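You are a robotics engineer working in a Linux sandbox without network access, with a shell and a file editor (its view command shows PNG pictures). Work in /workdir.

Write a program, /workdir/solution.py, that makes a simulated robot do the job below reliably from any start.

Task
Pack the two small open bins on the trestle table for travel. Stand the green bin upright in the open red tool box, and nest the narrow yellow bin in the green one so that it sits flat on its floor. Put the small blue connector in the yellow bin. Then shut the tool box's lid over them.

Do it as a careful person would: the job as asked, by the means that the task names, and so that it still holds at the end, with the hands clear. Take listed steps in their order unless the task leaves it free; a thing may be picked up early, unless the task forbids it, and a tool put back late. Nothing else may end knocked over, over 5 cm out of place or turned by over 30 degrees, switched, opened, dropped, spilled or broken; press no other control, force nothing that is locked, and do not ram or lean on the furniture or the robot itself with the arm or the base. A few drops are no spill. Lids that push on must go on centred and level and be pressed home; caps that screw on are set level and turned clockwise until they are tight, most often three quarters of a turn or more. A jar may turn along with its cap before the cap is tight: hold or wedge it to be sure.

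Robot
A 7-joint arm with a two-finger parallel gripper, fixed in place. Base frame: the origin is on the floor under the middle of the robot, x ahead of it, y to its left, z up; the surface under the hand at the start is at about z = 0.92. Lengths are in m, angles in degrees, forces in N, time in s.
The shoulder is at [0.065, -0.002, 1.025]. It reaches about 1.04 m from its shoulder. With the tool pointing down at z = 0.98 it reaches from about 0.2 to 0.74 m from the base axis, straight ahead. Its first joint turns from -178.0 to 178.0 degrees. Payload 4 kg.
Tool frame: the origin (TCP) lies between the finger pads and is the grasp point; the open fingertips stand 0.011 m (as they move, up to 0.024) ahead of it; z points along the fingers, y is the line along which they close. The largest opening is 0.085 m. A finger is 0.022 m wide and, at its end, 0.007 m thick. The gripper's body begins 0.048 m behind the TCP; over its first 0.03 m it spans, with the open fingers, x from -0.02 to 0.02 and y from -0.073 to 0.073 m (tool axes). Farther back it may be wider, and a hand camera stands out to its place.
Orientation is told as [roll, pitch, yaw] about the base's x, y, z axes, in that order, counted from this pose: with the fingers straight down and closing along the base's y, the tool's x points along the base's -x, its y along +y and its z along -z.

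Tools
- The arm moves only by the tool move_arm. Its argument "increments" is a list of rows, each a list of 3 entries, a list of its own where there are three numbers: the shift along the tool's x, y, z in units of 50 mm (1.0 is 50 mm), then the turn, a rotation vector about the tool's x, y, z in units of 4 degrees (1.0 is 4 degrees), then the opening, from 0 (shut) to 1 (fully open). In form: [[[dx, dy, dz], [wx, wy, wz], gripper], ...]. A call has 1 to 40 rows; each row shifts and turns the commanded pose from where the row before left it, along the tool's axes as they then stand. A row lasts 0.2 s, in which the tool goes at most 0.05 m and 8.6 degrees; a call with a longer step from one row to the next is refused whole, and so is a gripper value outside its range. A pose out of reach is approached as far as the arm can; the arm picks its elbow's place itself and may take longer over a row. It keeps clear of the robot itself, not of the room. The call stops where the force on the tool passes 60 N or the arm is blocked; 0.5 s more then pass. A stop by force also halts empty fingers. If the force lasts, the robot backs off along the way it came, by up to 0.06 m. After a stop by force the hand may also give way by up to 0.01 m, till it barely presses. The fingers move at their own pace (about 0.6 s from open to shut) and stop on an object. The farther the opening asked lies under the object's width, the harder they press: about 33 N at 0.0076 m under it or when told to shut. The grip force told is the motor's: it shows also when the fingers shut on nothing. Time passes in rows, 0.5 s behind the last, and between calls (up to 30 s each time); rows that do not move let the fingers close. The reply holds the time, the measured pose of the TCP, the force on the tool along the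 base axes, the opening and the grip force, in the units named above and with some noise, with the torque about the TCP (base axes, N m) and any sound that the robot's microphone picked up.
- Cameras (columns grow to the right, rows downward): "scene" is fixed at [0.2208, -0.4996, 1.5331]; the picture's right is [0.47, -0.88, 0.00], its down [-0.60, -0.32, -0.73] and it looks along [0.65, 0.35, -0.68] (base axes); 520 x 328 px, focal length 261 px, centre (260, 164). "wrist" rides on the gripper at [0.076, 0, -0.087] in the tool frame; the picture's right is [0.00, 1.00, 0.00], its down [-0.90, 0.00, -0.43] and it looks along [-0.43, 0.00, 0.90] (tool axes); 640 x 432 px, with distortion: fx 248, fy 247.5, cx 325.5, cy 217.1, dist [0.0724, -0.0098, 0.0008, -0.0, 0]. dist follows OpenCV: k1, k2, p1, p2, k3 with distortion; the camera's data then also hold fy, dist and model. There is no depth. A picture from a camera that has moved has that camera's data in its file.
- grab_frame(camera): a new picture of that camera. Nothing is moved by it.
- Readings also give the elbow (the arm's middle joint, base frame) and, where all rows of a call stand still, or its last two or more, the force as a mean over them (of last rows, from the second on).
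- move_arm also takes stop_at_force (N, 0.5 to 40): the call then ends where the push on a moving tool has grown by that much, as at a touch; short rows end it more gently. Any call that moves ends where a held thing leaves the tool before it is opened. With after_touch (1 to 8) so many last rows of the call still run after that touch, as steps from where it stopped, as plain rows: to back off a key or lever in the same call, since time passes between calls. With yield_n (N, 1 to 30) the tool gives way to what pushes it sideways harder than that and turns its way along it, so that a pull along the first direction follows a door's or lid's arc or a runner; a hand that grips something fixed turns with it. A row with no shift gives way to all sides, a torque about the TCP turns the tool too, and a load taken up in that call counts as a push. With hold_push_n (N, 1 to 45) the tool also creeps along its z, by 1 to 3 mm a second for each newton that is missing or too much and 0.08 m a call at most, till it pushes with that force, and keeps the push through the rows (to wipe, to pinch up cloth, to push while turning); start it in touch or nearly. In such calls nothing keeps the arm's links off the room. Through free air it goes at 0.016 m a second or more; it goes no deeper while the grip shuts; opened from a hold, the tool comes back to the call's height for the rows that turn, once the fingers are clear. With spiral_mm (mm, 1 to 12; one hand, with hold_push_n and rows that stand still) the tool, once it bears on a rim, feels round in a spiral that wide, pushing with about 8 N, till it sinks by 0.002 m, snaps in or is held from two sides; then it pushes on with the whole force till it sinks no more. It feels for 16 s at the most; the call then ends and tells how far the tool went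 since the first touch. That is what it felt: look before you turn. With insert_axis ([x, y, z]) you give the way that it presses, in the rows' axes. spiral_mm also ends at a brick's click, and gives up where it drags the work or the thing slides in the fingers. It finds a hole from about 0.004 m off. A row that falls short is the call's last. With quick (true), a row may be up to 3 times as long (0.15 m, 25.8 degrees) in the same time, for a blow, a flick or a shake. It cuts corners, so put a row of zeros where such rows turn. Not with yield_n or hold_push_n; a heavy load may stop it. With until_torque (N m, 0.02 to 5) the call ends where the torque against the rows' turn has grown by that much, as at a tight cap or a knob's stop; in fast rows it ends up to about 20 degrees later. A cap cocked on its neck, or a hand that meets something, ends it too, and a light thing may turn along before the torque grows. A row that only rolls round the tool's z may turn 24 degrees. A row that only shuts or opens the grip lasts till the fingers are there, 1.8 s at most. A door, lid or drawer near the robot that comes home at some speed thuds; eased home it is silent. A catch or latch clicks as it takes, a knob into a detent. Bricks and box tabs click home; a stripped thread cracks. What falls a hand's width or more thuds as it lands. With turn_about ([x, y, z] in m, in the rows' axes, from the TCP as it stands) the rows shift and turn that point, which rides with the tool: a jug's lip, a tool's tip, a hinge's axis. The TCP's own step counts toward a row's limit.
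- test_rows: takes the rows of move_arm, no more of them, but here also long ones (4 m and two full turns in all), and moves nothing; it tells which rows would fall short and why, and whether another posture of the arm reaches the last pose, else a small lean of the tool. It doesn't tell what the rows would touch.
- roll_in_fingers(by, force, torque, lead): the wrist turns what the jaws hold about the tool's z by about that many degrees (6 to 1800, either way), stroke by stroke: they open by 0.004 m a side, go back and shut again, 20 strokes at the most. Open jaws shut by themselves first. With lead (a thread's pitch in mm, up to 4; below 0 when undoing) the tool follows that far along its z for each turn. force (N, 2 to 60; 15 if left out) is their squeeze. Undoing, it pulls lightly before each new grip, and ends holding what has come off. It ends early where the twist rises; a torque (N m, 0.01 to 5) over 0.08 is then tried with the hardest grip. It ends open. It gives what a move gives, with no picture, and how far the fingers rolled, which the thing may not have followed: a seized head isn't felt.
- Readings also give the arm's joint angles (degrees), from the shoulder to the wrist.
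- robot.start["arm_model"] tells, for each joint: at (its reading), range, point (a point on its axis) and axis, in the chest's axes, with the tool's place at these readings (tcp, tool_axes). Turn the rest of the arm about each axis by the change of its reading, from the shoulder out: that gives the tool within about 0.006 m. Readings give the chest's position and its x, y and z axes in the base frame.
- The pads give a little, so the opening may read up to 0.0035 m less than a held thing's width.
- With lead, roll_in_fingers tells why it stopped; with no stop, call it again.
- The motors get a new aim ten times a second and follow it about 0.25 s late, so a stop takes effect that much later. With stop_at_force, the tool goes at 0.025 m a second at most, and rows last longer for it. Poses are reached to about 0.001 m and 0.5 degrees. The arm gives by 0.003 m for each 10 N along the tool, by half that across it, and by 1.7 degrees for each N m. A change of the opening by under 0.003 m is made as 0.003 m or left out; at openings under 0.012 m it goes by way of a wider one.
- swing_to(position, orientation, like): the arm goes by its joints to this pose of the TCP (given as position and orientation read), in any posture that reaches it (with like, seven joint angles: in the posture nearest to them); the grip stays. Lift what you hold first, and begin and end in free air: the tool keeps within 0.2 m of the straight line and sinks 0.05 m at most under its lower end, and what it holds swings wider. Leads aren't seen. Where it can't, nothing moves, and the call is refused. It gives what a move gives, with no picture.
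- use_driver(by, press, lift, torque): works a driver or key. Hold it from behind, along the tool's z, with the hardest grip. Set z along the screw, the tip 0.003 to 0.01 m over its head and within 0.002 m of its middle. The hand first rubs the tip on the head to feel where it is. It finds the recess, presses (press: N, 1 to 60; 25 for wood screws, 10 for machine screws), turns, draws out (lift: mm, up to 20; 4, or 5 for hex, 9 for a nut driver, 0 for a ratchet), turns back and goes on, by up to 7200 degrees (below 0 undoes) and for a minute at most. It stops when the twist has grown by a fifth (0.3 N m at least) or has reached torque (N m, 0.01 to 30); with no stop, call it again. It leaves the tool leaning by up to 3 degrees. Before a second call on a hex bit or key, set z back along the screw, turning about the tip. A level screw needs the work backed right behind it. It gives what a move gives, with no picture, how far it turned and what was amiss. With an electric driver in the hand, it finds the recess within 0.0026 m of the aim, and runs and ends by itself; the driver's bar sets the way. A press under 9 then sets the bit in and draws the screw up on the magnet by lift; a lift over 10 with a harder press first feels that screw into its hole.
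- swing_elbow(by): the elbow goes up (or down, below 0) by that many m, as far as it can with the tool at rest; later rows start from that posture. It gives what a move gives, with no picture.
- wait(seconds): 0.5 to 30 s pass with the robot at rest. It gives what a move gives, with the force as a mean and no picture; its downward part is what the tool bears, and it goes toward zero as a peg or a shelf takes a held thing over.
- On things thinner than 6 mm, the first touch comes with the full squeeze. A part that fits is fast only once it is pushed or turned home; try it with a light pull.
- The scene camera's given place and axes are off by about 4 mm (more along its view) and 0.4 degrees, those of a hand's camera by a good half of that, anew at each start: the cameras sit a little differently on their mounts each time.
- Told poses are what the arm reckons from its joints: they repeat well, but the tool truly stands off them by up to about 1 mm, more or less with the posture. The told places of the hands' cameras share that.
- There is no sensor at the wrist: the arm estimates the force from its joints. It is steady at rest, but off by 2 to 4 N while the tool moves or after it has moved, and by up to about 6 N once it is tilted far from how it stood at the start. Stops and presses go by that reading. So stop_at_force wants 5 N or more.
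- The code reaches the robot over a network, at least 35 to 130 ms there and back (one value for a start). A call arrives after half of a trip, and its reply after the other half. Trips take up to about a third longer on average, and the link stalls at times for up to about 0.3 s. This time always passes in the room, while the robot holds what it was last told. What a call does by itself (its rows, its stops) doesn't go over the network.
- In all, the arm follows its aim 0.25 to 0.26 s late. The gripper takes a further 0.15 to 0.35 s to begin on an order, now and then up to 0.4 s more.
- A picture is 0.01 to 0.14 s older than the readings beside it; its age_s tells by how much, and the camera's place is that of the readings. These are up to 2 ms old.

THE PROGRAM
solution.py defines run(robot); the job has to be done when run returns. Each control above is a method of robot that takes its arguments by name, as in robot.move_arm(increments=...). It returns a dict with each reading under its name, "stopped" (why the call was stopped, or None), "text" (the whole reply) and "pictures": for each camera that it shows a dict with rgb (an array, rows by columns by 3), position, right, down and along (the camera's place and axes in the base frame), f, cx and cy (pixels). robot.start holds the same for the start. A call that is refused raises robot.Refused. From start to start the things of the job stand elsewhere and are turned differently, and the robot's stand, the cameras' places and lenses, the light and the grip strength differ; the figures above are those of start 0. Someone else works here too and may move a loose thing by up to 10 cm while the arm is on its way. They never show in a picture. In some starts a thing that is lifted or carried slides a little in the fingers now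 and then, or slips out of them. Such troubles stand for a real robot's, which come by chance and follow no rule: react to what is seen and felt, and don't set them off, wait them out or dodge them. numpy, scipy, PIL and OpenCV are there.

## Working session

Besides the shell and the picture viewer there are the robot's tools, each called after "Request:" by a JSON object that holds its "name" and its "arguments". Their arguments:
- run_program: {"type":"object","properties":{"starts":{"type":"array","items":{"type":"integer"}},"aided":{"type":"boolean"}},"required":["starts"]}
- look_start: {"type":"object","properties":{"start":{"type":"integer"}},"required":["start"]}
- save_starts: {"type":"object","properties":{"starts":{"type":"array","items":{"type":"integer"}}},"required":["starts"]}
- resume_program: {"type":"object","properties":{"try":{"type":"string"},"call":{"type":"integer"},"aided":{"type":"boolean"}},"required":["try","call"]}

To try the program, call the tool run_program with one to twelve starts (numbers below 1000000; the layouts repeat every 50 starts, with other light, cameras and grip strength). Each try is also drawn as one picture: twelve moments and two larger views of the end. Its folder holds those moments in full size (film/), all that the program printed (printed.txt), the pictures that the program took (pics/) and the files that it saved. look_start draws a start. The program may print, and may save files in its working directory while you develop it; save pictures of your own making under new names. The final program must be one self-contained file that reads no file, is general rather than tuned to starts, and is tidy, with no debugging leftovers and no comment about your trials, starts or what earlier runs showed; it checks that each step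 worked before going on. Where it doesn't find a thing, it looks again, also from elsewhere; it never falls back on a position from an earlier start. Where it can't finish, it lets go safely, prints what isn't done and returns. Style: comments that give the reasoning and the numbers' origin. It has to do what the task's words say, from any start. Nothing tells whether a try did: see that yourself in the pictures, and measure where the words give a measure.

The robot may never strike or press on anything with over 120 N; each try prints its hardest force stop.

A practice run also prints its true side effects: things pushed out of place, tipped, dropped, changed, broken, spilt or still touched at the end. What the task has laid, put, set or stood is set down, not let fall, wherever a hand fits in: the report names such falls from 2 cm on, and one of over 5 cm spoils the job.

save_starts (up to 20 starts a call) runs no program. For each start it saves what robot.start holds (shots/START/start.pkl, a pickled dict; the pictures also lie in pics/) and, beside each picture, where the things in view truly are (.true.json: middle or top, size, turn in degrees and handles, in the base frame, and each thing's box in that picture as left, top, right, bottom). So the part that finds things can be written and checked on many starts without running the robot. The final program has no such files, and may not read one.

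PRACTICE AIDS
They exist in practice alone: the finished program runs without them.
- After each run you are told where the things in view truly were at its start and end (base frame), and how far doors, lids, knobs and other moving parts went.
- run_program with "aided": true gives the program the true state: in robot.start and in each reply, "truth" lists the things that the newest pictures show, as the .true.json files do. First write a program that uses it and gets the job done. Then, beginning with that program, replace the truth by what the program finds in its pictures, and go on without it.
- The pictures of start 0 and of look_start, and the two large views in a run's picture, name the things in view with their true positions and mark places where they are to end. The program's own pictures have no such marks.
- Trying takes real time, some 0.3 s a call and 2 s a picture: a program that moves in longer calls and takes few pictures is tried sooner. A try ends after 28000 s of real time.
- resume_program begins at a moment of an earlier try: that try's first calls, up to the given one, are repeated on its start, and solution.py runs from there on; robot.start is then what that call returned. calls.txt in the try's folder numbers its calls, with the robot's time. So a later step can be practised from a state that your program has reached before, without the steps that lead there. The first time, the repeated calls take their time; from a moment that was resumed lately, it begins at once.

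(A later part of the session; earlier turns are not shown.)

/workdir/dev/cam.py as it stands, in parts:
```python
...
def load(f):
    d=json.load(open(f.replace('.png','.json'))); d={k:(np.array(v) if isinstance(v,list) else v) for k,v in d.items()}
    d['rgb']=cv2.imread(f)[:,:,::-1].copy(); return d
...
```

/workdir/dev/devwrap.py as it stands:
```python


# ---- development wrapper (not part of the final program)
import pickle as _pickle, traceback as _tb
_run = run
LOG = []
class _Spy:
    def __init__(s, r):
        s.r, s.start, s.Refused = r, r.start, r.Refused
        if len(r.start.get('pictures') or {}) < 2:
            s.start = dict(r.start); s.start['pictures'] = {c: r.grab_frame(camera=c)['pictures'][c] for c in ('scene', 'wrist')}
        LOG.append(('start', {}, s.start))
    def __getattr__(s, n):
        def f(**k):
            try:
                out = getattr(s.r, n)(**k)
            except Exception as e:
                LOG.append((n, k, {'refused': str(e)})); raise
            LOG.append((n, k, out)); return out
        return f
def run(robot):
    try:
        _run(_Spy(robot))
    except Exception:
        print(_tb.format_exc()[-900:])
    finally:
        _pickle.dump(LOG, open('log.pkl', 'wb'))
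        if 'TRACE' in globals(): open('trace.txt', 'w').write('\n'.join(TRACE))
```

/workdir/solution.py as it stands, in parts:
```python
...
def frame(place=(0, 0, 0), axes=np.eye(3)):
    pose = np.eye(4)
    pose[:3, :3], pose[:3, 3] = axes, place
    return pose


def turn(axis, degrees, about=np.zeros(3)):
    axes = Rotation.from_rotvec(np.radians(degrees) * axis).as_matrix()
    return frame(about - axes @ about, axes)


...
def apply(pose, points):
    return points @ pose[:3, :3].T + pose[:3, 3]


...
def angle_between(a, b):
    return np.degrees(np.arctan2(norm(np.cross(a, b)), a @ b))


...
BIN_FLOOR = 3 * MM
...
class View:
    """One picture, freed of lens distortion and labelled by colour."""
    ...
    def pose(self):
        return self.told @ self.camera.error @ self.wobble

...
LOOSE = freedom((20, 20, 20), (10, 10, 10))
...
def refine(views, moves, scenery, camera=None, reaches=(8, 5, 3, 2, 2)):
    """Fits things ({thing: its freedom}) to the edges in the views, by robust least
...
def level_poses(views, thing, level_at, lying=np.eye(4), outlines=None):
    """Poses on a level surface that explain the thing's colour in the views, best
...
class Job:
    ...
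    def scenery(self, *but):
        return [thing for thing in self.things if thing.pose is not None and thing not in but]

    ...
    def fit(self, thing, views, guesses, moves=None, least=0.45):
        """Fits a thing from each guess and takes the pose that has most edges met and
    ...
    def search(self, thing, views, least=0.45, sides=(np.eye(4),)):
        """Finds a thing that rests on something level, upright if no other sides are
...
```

View /workdir/dev/v1.png

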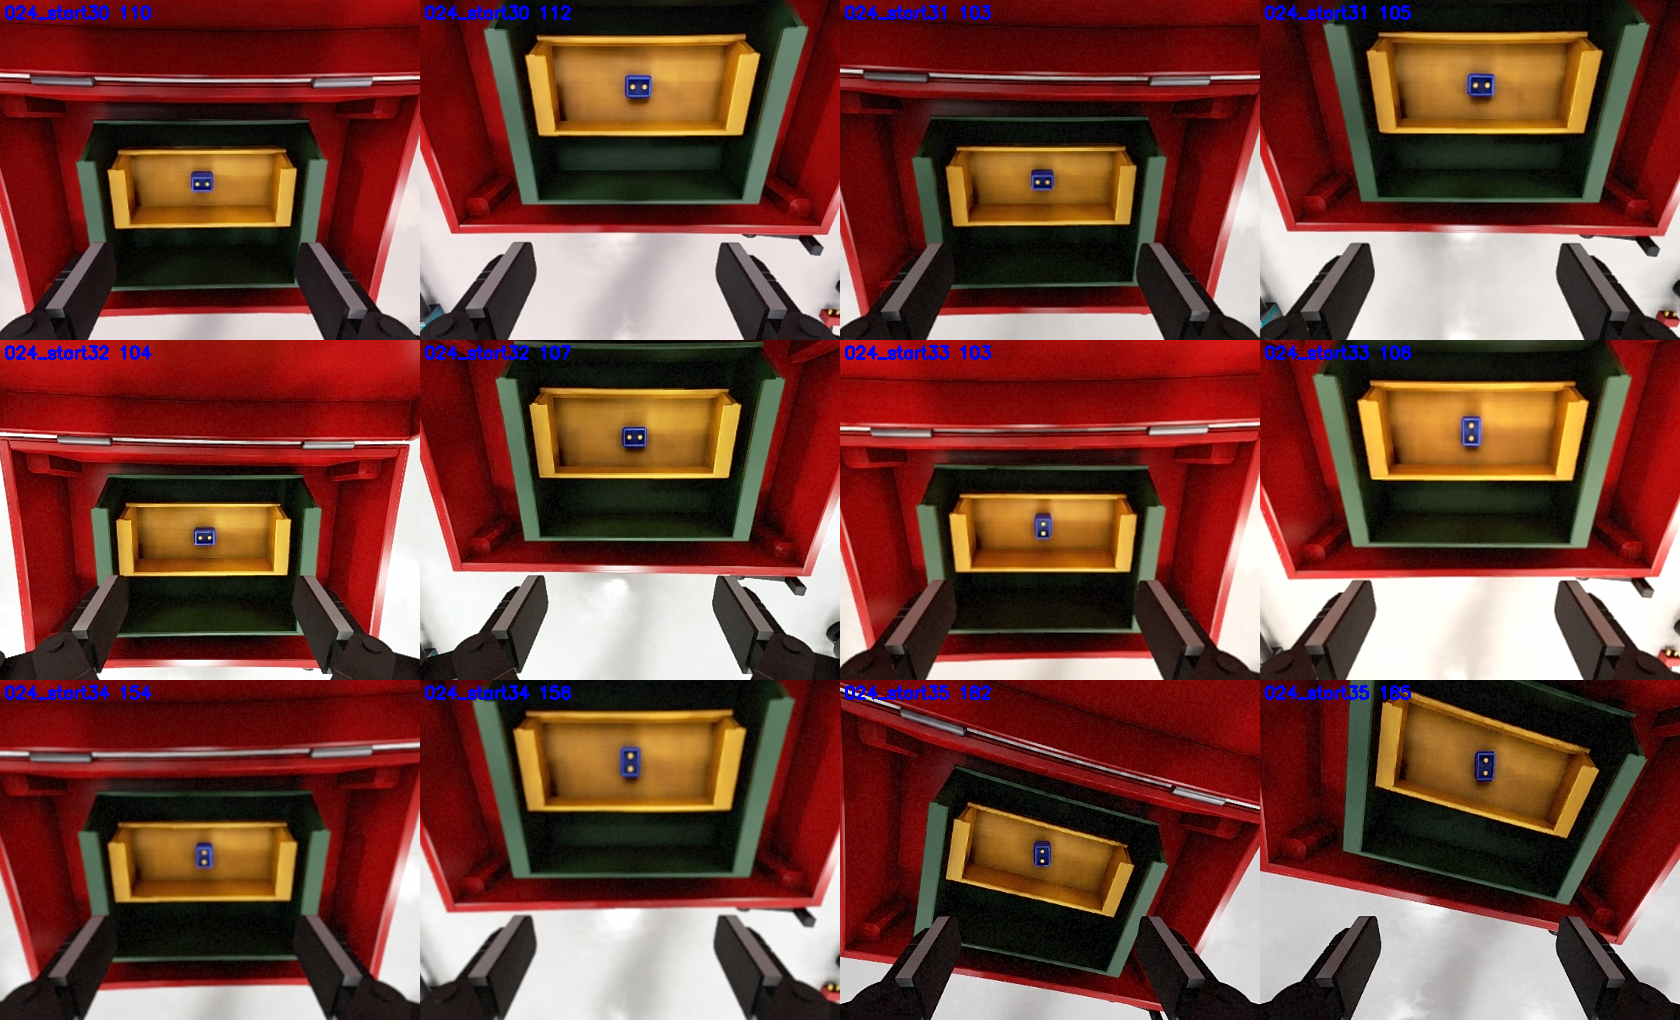

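View /workdir/dev/v2.png

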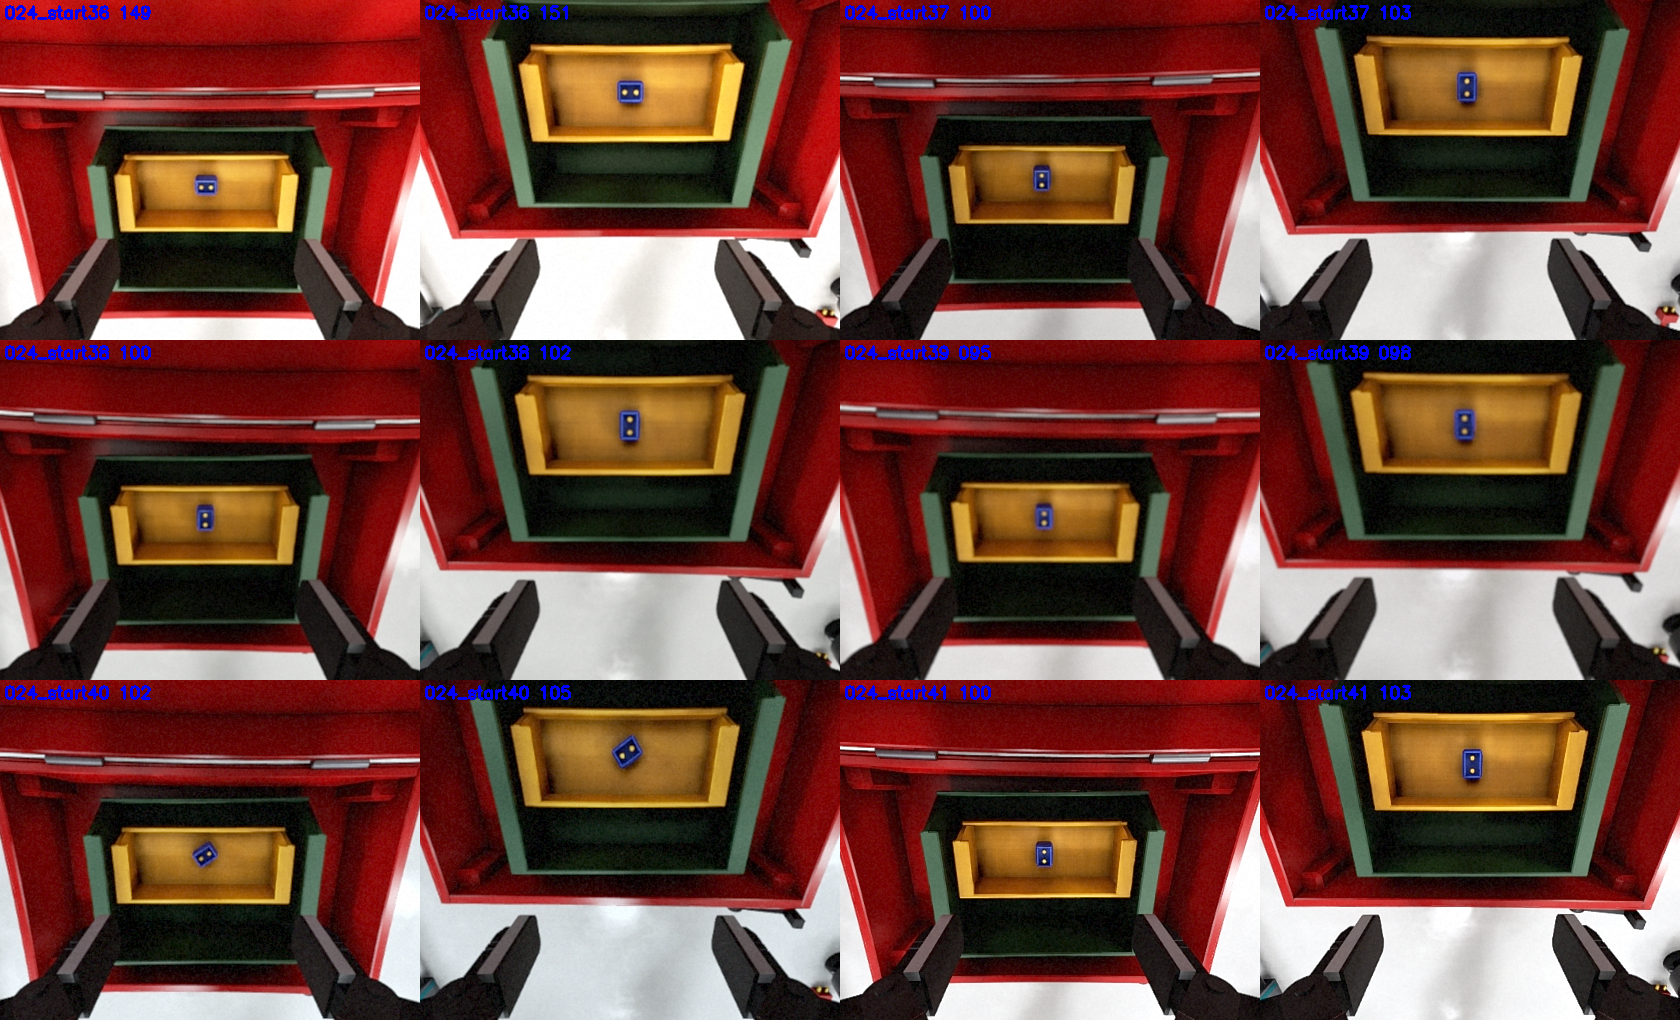

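```bash
cd /workdir/dev && cat > measure.py <<'E'
import sys,glob,json,numpy as np
from PIL import Image
sys.path.insert(0,'/workdir')
import solution as S
from solution import *
class R:
    start={'position':[0.4,0,1.1],'orientation':[0,0,0],'grip_width':0.085}
for d in [d for a in sys.argv[1:] for d in sorted(glob.glob(f'/workdir/runs/{a}*'),key=lambda s:int(s.split('start')[1]))]:
    j=Job(R()); views=[]
    for p in sorted(glob.glob(d+'/pics/*_wrist.png'))[-4:-2]:
        s=json.load(open(p[:-3]+'json')); s['rgb']=np.array(Image.open(p).convert('RGB')); views.append(View(s,j.camera))
    ok=j.search(j.yellow,views,least=0.3) if False else None
    # guesses from the colour blobs, on the levels where the things are to stand
    out=[]
    for t,z in ((j.yellow,0.93),(j.green,0.927)):
        P=level_poses(views,t,lambda _:z)
        if t is j.green: P.append(frame((*(j.yellow.pose[:2,3]+0.012*j.yellow.pose[:2,1]),z),j.yellow.pose[:3,:3]))
        G=[turn(Z,f,apply(p,t.shape.middle))@p for p in P for f in (0,180)]
        j.fit(t,views,G,least=0.3)
    f=refine(views,{j.yellow:LOOSE,j.green:LOOSE},j.scenery())
    rel=inv(j.green.pose)@j.yellow.pose
    print(d.split('/')[-1],'green foot z %.4f tilt %.1f | yellow foot over green floor %.1f mm, tilt to green %.1f | share %.2f %.2f'%(j.green.pose[2,3],j.green.tilt,(rel[2,3]-BIN_FLOOR)*1000,angle_between(rel[:3,2],Z),f[j.green][0],f[j.yellow][0]))
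E
python measure.py 024; rm -rf /workdir/__pycache__
```

```text
024_start30 green foot z 0.9293 tilt 0.6 | yellow foot over green floor 0.8 mm, tilt to green 1.5 | share 0.85 0.94
024_start31 green foot z 0.9311 tilt 0.3 | yellow foot over green floor 0.6 mm, tilt to green 1.6 | share 0.87 0.90
024_start32 green foot z 0.9183 tilt 0.4 | yellow foot over green floor 12.1 mm, tilt to green 5.8 | share 0.79 0.54
024_start33 green foot z 0.9289 tilt 1.0 | yellow foot over green floor 1.0 mm, tilt to green 2.8 | share 0.85 0.68
024_start34 green foot z 0.9273 tilt 0.1 | yellow foot over green floor 0.8 mm, tilt to green 0.7 | share 0.87 0.78
024_start35 green foot z 0.9252 tilt 0.3 | yellow foot over green floor 0.6 mm, tilt to green 0.2 | share 0.81 0.77
024_start36 green foot z 0.9264 tilt 0.9 | yellow foot over green floor 0.7 mm, tilt to green 1.6 | share 0.82 0.97
024_start37 green foot z 0.9259 tilt 0.9 | yellow foot over green floor 0.8 mm, tilt to green 1.9 | share 0.84 0.88
024_start38 green foot z 0.9278 tilt 0.9 | yellow foot over green floor 0.7 mm, tilt to green 1.3 | share 0.84 0.83
024_start39 green foot z 0.9257 tilt 0.5 | yellow foot over green floor 0.8 mm, tilt to green 1.1 | share 0.89 0.80
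024_start40 green foot z 0.9236 tilt 0.1 | yellow foot over green floor 0.6 mm, tilt to green 1.1 | share 0.84 0.77
024_start41 green foot z 0.9222 tilt 0.6 | yellow foot over green floor 0.5 mm, tilt to green 1.5 | share 0.86 0.78
```

View /workdir/runs/024_start35/film.png

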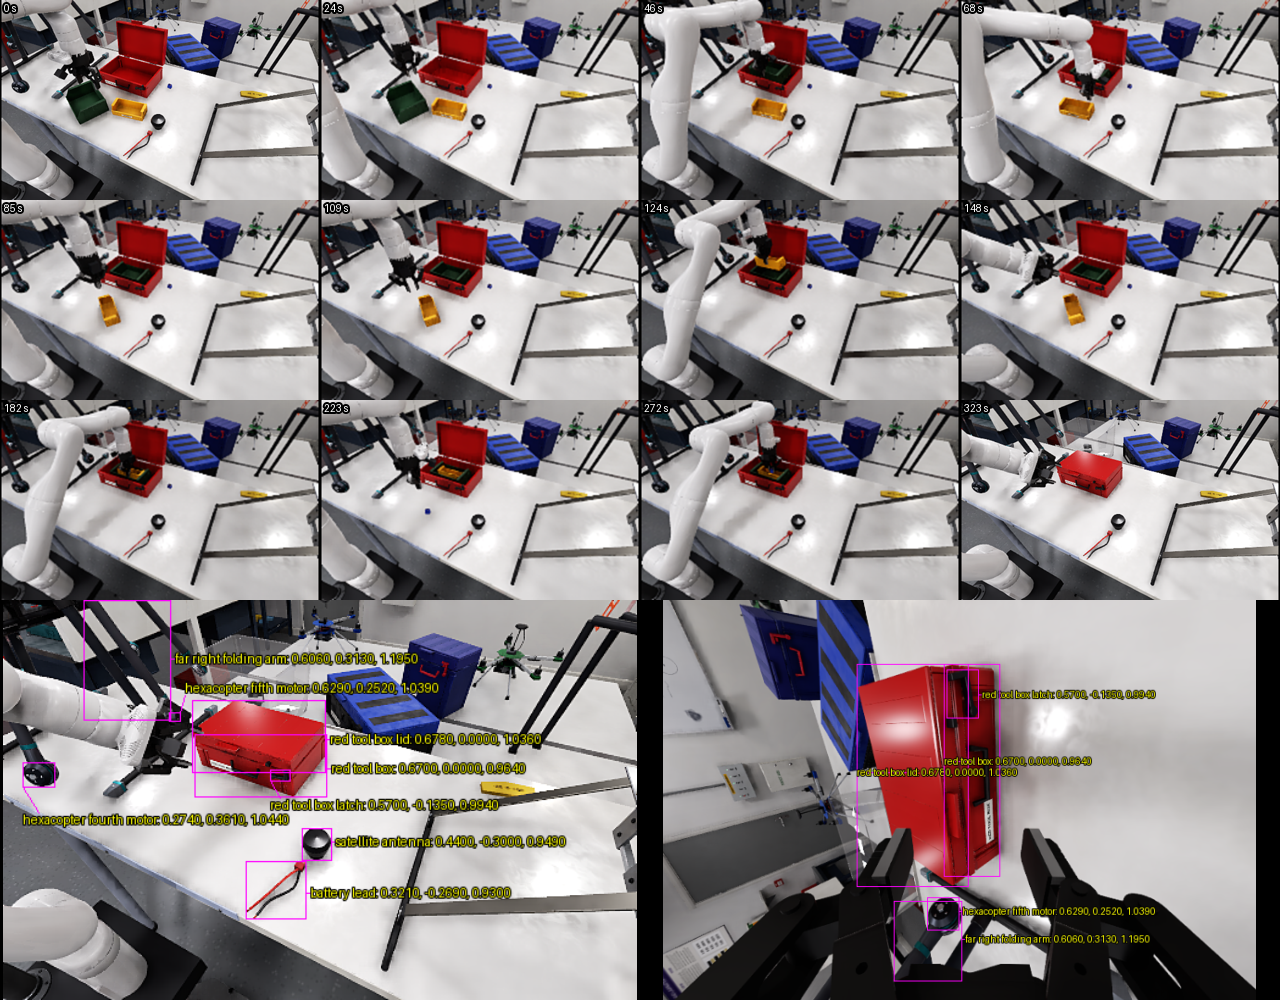

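```bash
cd /workdir/runs; tail -16 024_start32/calls.txt; for s in 30 34 35 36; do echo == $s; cat 024_start$s/printed.txt; done; sed -n 1,3p 024_start36/calls.txt
```

```text
81 162.3 s move_arm
82 164.0 s move_arm
83 164.1 s grab_frame
84 165.2 s move_arm
85 165.3 s grab_frame
86 172.7 s move_arm
87 172.8 s grab_frame
88 177.5 s move_arm
89 181.1 s move_arm
90 192.7 s move_arm
91 197.0 s move_arm
92 199.6 s move_arm
93 200.8 s move_arm
94 202.8 s move_arm
95 202.9 s grab_frame
96 204.5 s move_arm
== 30
Trying again: the held thing left the tool.
Done.
== 34
Trying again: the held thing left the tool.
Trying again: the held thing left the tool.
Done.
== 35
Trying again: the held thing left the tool.
Trying again: the yellow bin doesn't follow the hand.
Trying again: the held thing left the tool.
Trying again: the held thing left the tool.
Done.
== 36
Trying again: the yellow bin couldn't be measured in the fingers.
Done.
1 6.0 s swing_to
2 7.8 s move_arm
3 7.8 s grab_frame
```

View /workdir/runs/024_start36/film.png

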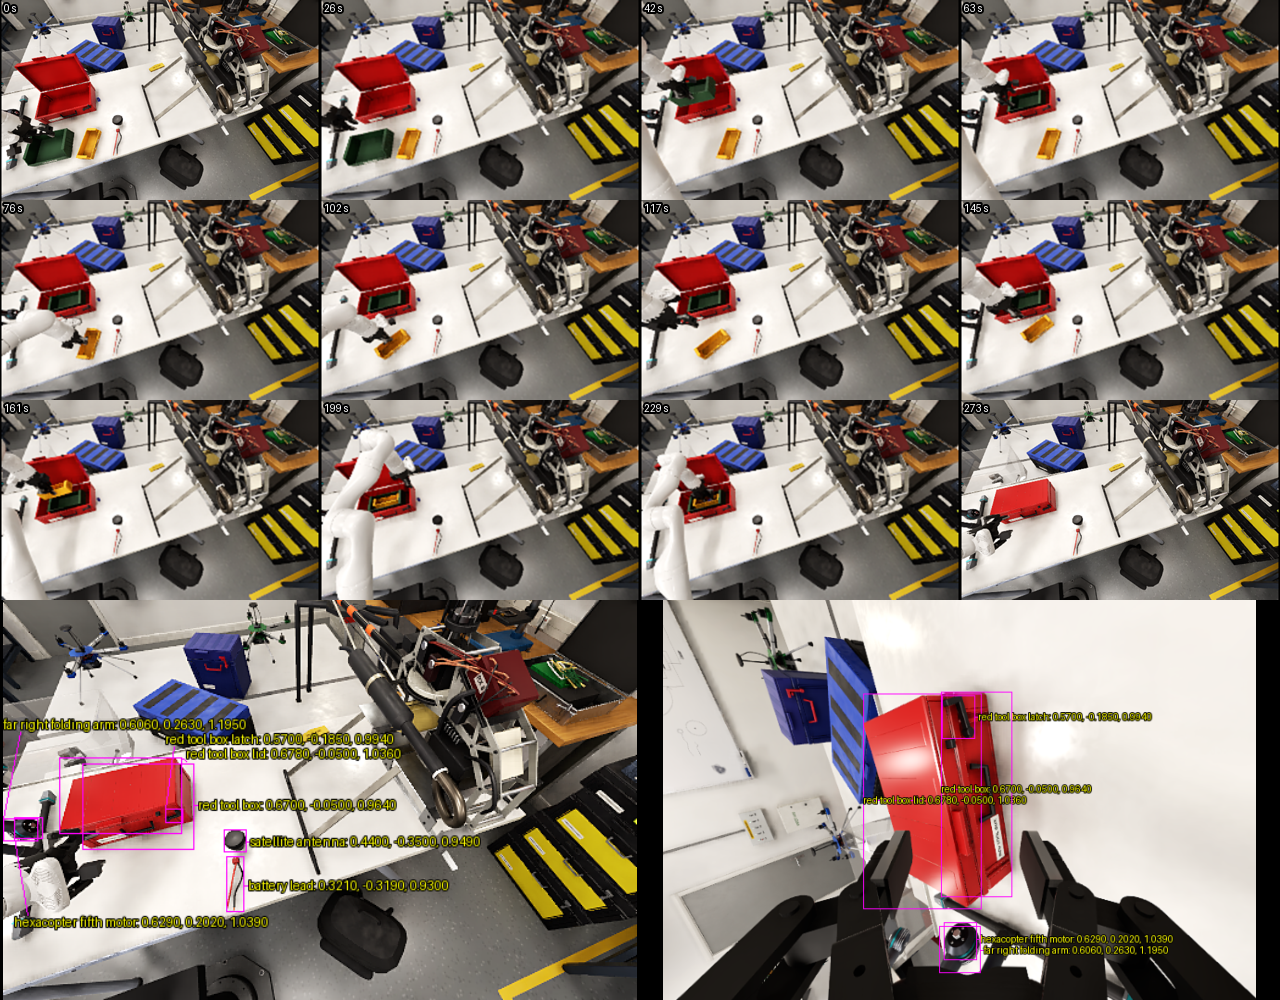

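View /workdir/runs/024_start34/film.png

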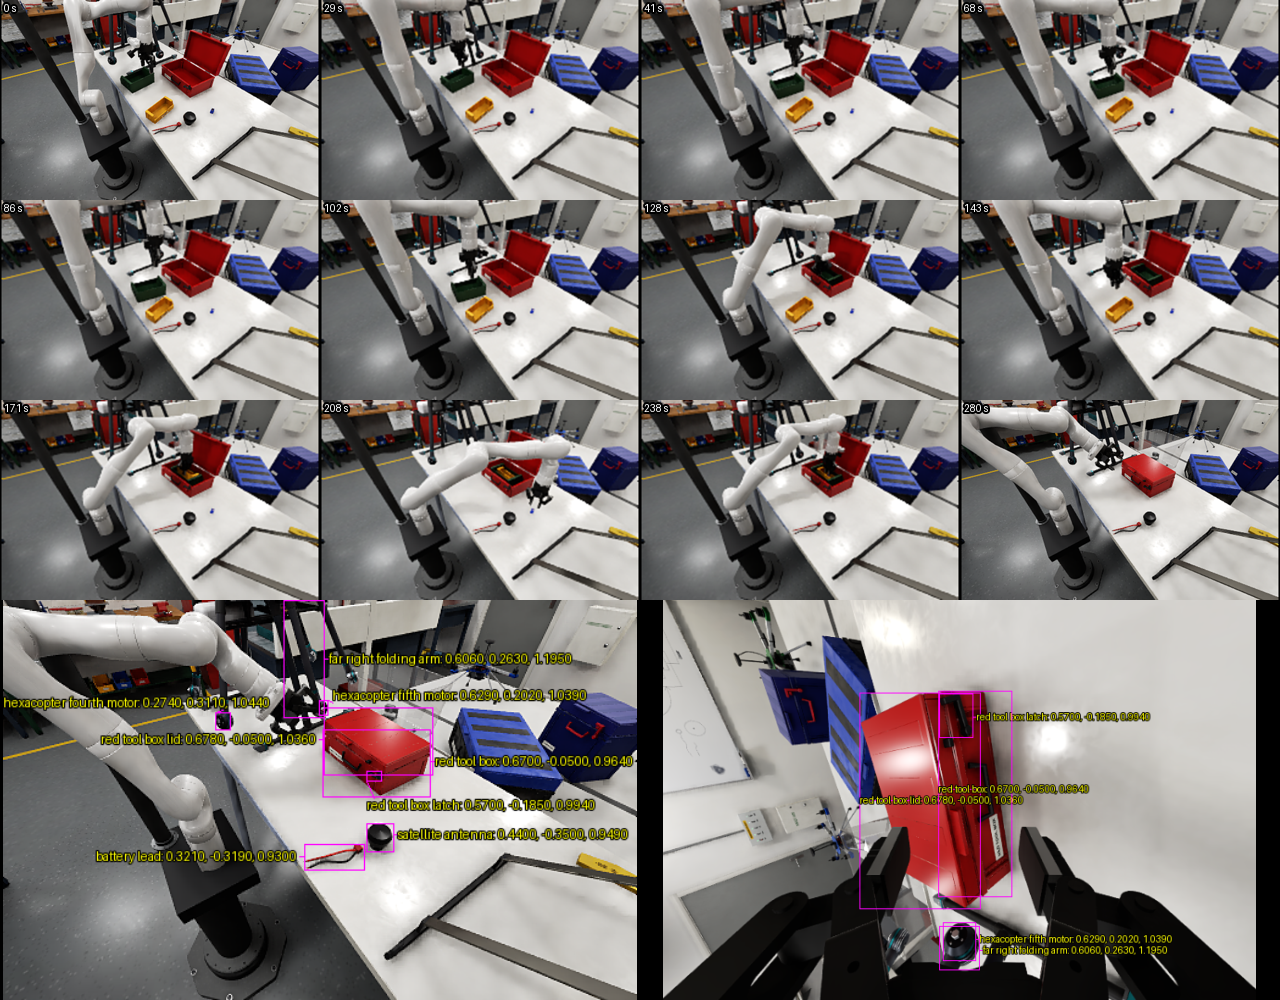

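View /workdir/runs/024_start30/film.png

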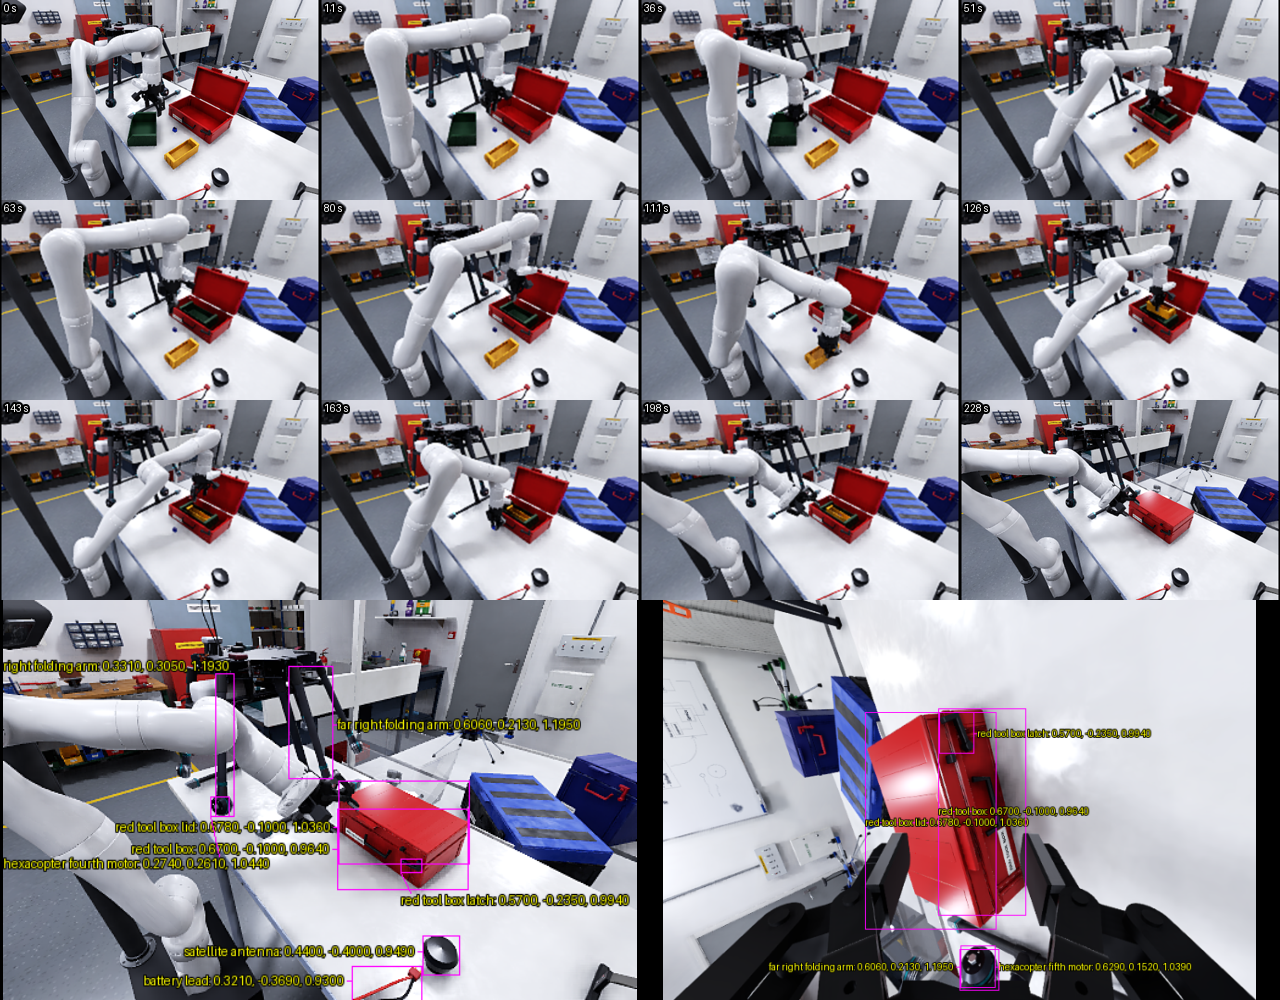

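```bash
cd /workdir && cp solution.py dev/solution_final.py && md5sum solution.py runs/024_start32/solution.py && cat > solution.py <<'E'
def run(robot):
    for t in robot.grab_frame(camera="wrist")["truth"]:
        if "bin" in t["name"] or "connector" in t["name"]:
            print(t["name"], t["centre"], t["size"], "tilt", t.get("tilt"))
E
```

```text
43380207889e90267d064bb34d9bbda3  solution.py
43380207889e90267d064bb34d9bbda3  runs/024_start32/solution.py
```

Request:
{"name": "resume_program", "arguments": {"try": "024_start32", "call": 85, "aided": true}}

```text
start 32: the program ran to its end; ended at 166 s after 1 calls; force stops 0; side effects: none; picture: runs/025_start32/film.png
truly, at the start (base frame, m): parts bin middle [0.405, 0.089, 0.96], turned -9.0 degrees; red tool box inside top [0.73, -0.05, 0.927], turned -90.0 degrees; parts bin middle [0.453, -0.177, 0.947], turned 64.0 degrees; battery connector middle [0.581, -0.222, 0.932], turned -88.0 degrees; red tool box lid middle [0.878, -0.05, 1.105], turned to 100.0 degrees (shut 0.0, open 100.0); red tool box latch middle [0.62, -0.185, 0.994], turned to 80.0 degrees (shut 0.0, open 80.0); battery lead middle [0.371, -0.319, 0.93], turned -90.0 degrees; hexacopter fourth motor middle [0.324, 0.311, 1.044], turned to 0.0 degrees (shut 0.0, open 360.0); satellite antenna middle [0.49, -0.35, 0.949], turned -90.0 degrees; right folding arm middle [0.381, 0.355, 1.193], turned to -0.0 degrees (shut 0.0, open 70.0); hexacopter fifth motor middle [0.679, 0.202, 1.039], turned to 0.0 degrees (shut 0.0, open 360.0); red tool box middle [0.72, -0.05, 0.964], turned -90.0 degrees; far right folding arm middle [0.656, 0.263, 1.195], turned to -0.0 degrees (shut 0.0, open 72.0)
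truly, at the end (base frame, m): parts bin middle [0.735, -0.051, 0.967], turned 91.0 degrees; red tool box inside top [0.73, -0.05, 0.927], turned -90.0 degrees; parts bin middle [0.747, -0.049, 0.958], turned 91.0 degrees; battery connector middle [0.745, -0.05, 0.947], turned -89.0 degrees; red tool box lid middle [0.878, -0.05, 1.105], turned to 100.0 degrees (shut 0.0, open 100.0); red tool box middle [0.72, -0.05, 0.964], turned -90.0 degrees; red tool box latch middle [0.62, -0.185, 0.994], turned to 80.0 degrees (shut 0.0, open 80.0); hexacopter fifth motor middle [0.679, 0.202, 1.039], turned to 0.0 degrees (shut 0.0, open 360.0); far right folding arm middle [0.656, 0.263, 1.195], turned to -0.0 degrees (shut 0.0, open 72.0); satellite antenna middle [0.49, -0.35, 0.949], turned -90.0 degrees
truly, parts that move: red tool box lid turns from 0 (shut) to 100 (open) degrees: 100 at the start, 100 to 100 on the way, 100 at the end; red tool box latch turns from 0 (shut) to 80 (open) degrees: 80 at the start, 80 to 80 on the way, 80 at the end; hexacopter fourth motor turns from 0 (shut) to 360 (open) degrees: 0 at the start, 0 to 0 on the way, 0 at the end; right folding arm turns from 0 (shut) to 70 (open) degrees: -0 at the start, -0 to -0 on the way, -0 at the end; hexacopter fifth motor turns from 0 (shut) to 360 (open) degrees: 0 at the start, 0 to 0 on the way, 0 at the end; far right folding arm turns from 0 (shut) to 72 (open) degrees: -0 at the start, -0 to -0 on the way, -0 at the end
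parts bin [0.735, -0.051, 0.967] [0.196, 0.15, 0.08] tilt 0
parts bin [0.747, -0.049, 0.958] [0.166, 0.07, 0.055] tilt 0
battery connector [0.745, -0.05, 0.947] [0.024, 0.018, 0.024] tilt 0
```

```bash
cd /workdir && cp dev/solution_final.py solution.py && md5sum solution.py; python - <<'E'
import glob,numpy as np,cv2,json
from PIL import Image
def sheet(d,lo,hi):
    calls=[l.split() for l in open(d+'/calls.txt') if 'grab_frame' in l]
    P=sorted(glob.glob(d+'/pics/*_wrist.png'))[1:]
    out=[]
    for c,p in zip(calls,P):
        if lo<=float(c[1])<=hi:
            im=cv2.resize(np.array(Image.open(p).convert('RGB')),(420,284)); cv2.putText(im,f'{d[-2:]} call {c[0]} {c[1]}s',(4,18),0,0.55,(0,0,255),2); out.append(im)
    return out
T=sheet('runs/024_start36',70,100)[:4]+sheet('runs/024_start35',112,135)[:8]
while len(T)%4: T.append(T[0]*0)
Image.fromarray(np.vstack([np.hstack(T[i:i+4]) for i in range(0,len(T),4)])).save('dev/v.png')
E
```

```text
43380207889e90267d064bb34d9bbda3  solution.py
```

View /workdir/dev/v.png

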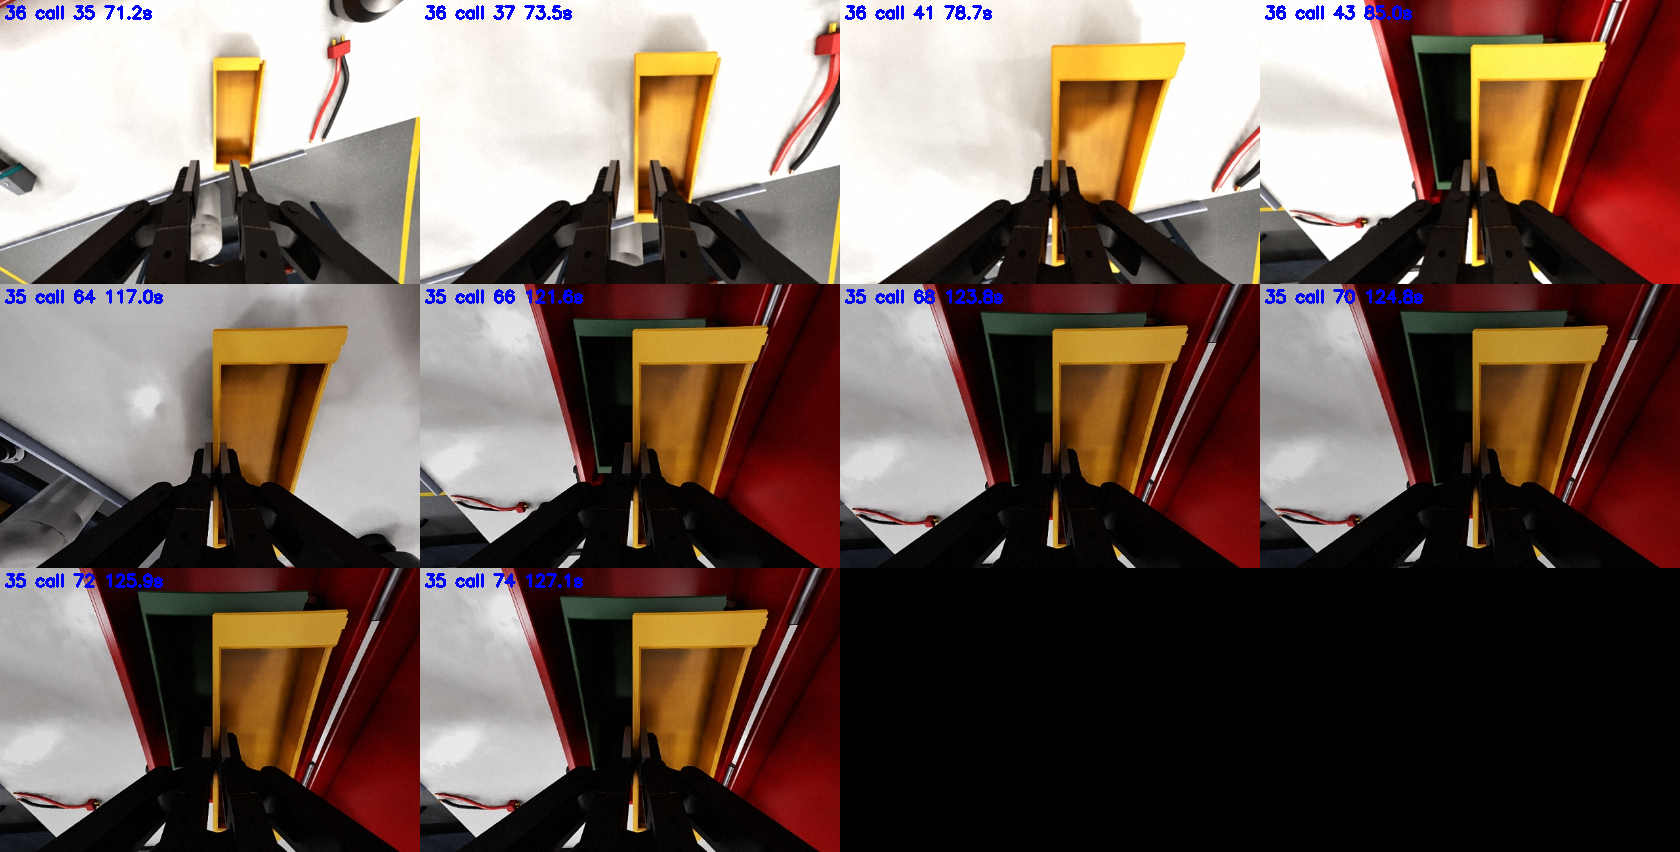

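```bash
cd /workdir/dev && cat build.sh; ./build.sh; cat replay.py | head -60
```

```text
#!/bin/bash
# build.sh [python lines that set WHO,YR,SEED and more]
cd /workdir/dev; cat src/*.py devwrap.py > ../solution.py
if [ -n "$1" ]; then cat inject.py >> ../solution.py; echo "$1" >> ../solution.py; fi
python -c "import ast;ast.parse(open('/workdir/solution.py').read())"
# replays a logged try through the current sources; records overlays at each look
from lib import *
import lib
class Diverged(Exception): pass
def replay(run,hook=None,check=True):
    L=pickle.load(open(f'/workdir/runs/{run}/log.pkl','rb')); lib.LOG=[L[0]]; lib.TRACE.clear()
    class R:
        start=L[0][2]; Refused=KeyError
        def __getattr__(s,n):
            def f(**k):
                i=len(lib.LOG)
                if hook and lib.LOG[-1][0]=='grab_frame': hook(i-1,J[0],V[-1])
                if n=='wait' and i<len(L) and L[i][0]!=n: return L[i-1][2]
                while n!='wait' and i<len(L) and L[i][0]=='wait': lib.LOG.append(L[i]); i+=1
                if i>=len(L) or L[i][0]!=n: raise Diverged(f'{i} {n}')
                lib.LOG.append(L[i]); return L[i][2]
            return f

    J=[];V=[]; oi=Job.__init__; ol=Job.look
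    def ni(s,r): oi(s,r); J.append(s)
    def nl(s): V.append(ol(s)); return V[-1]
    Job.__init__=ni; Job.look=nl
    try: lib.run(R())
    except (Diverged,Setback) as e: print('END',repr(e))
    finally: Job.__init__=oi; Job.look=ol
    return J[0],V,L
if __name__=='__main__':
    want=[int(a) for a in sys.argv[3:]]; ims=[]
    def hook(i,j,v):
        if i in want:
            im=overlay(v,j.things,float(sys.argv[2])); cv2.putText(im,str(i),(5,25),0,.8,(255,255,255),2); ims.append(im)
            if i==want[-1]: raise Diverged('done')
    replay(sys.argv[1],hook); grid(ims,2 if float(sys.argv[2])>1.1 else 3)
```

Request:
{"name": "run_program", "arguments": {"starts": [35,36], "aided": true}}

```text
start 35: the program ran to its end; ended at 272 s after 131 calls; force stops 0; side effects: none; picture: runs/026_start35/film.png
truly, at the start (base frame, m): parts bin middle [0.396, 0.09, 0.96], turned -116.0 degrees; red tool box inside top [0.68, 0.0, 0.927], turned -90.0 degrees; parts bin middle [0.453, -0.134, 0.947], turned -80.0 degrees; battery connector middle [0.719, -0.238, 0.932], turned 80.0 degrees; red tool box lid middle [0.828, 0.0, 1.105], turned to 100.0 degrees (shut 0.0, open 100.0); red tool box latch middle [0.57, -0.135, 0.994], turned to 80.0 degrees (shut 0.0, open 80.0); battery lead middle [0.321, -0.269, 0.93], turned -90.0 degrees; satellite antenna middle [0.44, -0.3, 0.949], turned -90.0 degrees; red tool box middle [0.67, 0.0, 0.964], turned -90.0 degrees; hexacopter fourth motor middle [0.274, 0.361, 1.044], turned to 0.0 degrees (shut 0.0, open 360.0); far right folding arm middle [0.606, 0.313, 1.195], turned to -0.0 degrees (shut 0.0, open 72.0); right folding arm middle [0.331, 0.405, 1.193], turned to -0.0 degrees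 (shut 0.0, open 70.0)
truly, at the end (base frame, m): red tool box lid middle [0.678, 0.0, 1.036], turned to -0.0 degrees (shut 0.0, open 100.0); red tool box latch middle [0.57, -0.135, 0.994], turned to 80.0 degrees (shut 0.0, open 80.0); satellite antenna middle [0.44, -0.3, 0.949], turned -90.0 degrees; battery lead middle [0.321, -0.269, 0.93], turned -90.0 degrees; red tool box middle [0.67, 0.0, 0.964], turned -90.0 degrees; hexacopter fifth motor middle [0.629, 0.252, 1.039], turned to 0.0 degrees (shut 0.0, open 360.0); far right folding arm middle [0.606, 0.313, 1.195], turned to -0.0 degrees (shut 0.0, open 72.0); hexacopter fourth motor middle [0.274, 0.361, 1.044], turned to 0.0 degrees (shut 0.0, open 360.0)
truly, parts that move: red tool box lid turns from 0 (shut) to 100 (open) degrees: 100 at the start, -0 to 100 on the way, -0 at the end; red tool box latch turns from 0 (shut) to 80 (open) degrees: 80 at the start, 80 to 80 on the way, 80 at the end; hexacopter fourth motor turns from 0 (shut) to 360 (open) degrees: 0 at the start, 0 to 0 on the way, 0 at the end; far right folding arm turns from 0 (shut) to 72 (open) degrees: -0 at the start, -0 to -0 on the way, -0 at the end; right folding arm turns from 0 (shut) to 70 (open) degrees: -0 at the start, -0 to -0 on the way, -0 at the end; hexacopter fifth motor turns from 0 (shut) to 360 (open) degrees: 0 at the start, 0 to 0 on the way, 0 at the end; flat blue case latch turns from 0 (shut) to 80 (open) degrees: -0 at the start, -0 to -0 on the way, -0 at the end; far left folding arm turns from 0 (shut) to 64 (open) degrees: -0 at the start, -0 to -0 on the way, -0 at the end
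Trying again: the held thing left the tool.
Trying again: the held thing left the tool.
Done.

start 36: the program ran to its end; ended at 207 s after 104 calls; force stops 0; side effects: none; picture: runs/026_start36/film.png
truly, at the start (base frame, m): parts bin middle [0.394, 0.03, 0.96], turned -94.0 degrees; red tool box inside top [0.68, -0.05, 0.927], turned -90.0 degrees; parts bin middle [0.35, -0.174, 0.947], turned -21.0 degrees; battery connector middle [0.662, -0.235, 0.932], turned -168.0 degrees; red tool box lid middle [0.828, -0.05, 1.105], turned to 100.0 degrees (shut 0.0, open 100.0); red tool box latch middle [0.57, -0.185, 0.994], turned to 80.0 degrees (shut 0.0, open 80.0); battery lead middle [0.321, -0.319, 0.93], turned -90.0 degrees; red tool box middle [0.67, -0.05, 0.964], turned -90.0 degrees; satellite antenna middle [0.44, -0.35, 0.949], turned -90.0 degrees; hexacopter fifth motor middle [0.629, 0.202, 1.039], turned to 0.0 degrees (shut 0.0, open 360.0)
truly, at the end (base frame, m): red tool box lid middle [0.678, -0.05, 1.036], turned to -0.0 degrees (shut 0.0, open 100.0); red tool box latch middle [0.57, -0.185, 0.994], turned to 80.0 degrees (shut 0.0, open 80.0); satellite antenna middle [0.44, -0.35, 0.949], turned -90.0 degrees; battery lead middle [0.321, -0.319, 0.93], turned -90.0 degrees; red tool box middle [0.67, -0.05, 0.964], turned -90.0 degrees; hexacopter fifth motor middle [0.629, 0.202, 1.039], turned to 0.0 degrees (shut 0.0, open 360.0); far right folding arm middle [0.606, 0.263, 1.195], turned to -0.0 degrees (shut 0.0, open 72.0)
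truly, parts that move: red tool box lid turns from 0 (shut) to 100 (open) degrees: 100 at the start, -0 to 100 on the way, -0 at the end; red tool box latch turns from 0 (shut) to 80 (open) degrees: 80 at the start, 80 to 80 on the way, 80 at the end; hexacopter fifth motor turns from 0 (shut) to 360 (open) degrees: 0 at the start, 0 to 0 on the way, 0 at the end; far right folding arm turns from 0 (shut) to 72 (open) degrees: -0 at the start, -0 to -0 on the way, -0 at the end; hexacopter fourth motor turns from 0 (shut) to 360 (open) degrees: 0 at the start, 0 to 0 on the way, 0 at the end; right folding arm turns from 0 (shut) to 70 (open) degrees: -0 at the start, -0 to -0 on the way, -0 at the end; flat blue case latch turns from 0 (shut) to 80 (open) degrees: -0 at the start, -0 to -0 on the way, -0 at the end; far left folding arm turns from 0 (shut) to 64 (open) degrees: -0 at the start, -0 to -0 on the way, -0 at the end
Trying again: the blue connector is not in sight.
Done.
```

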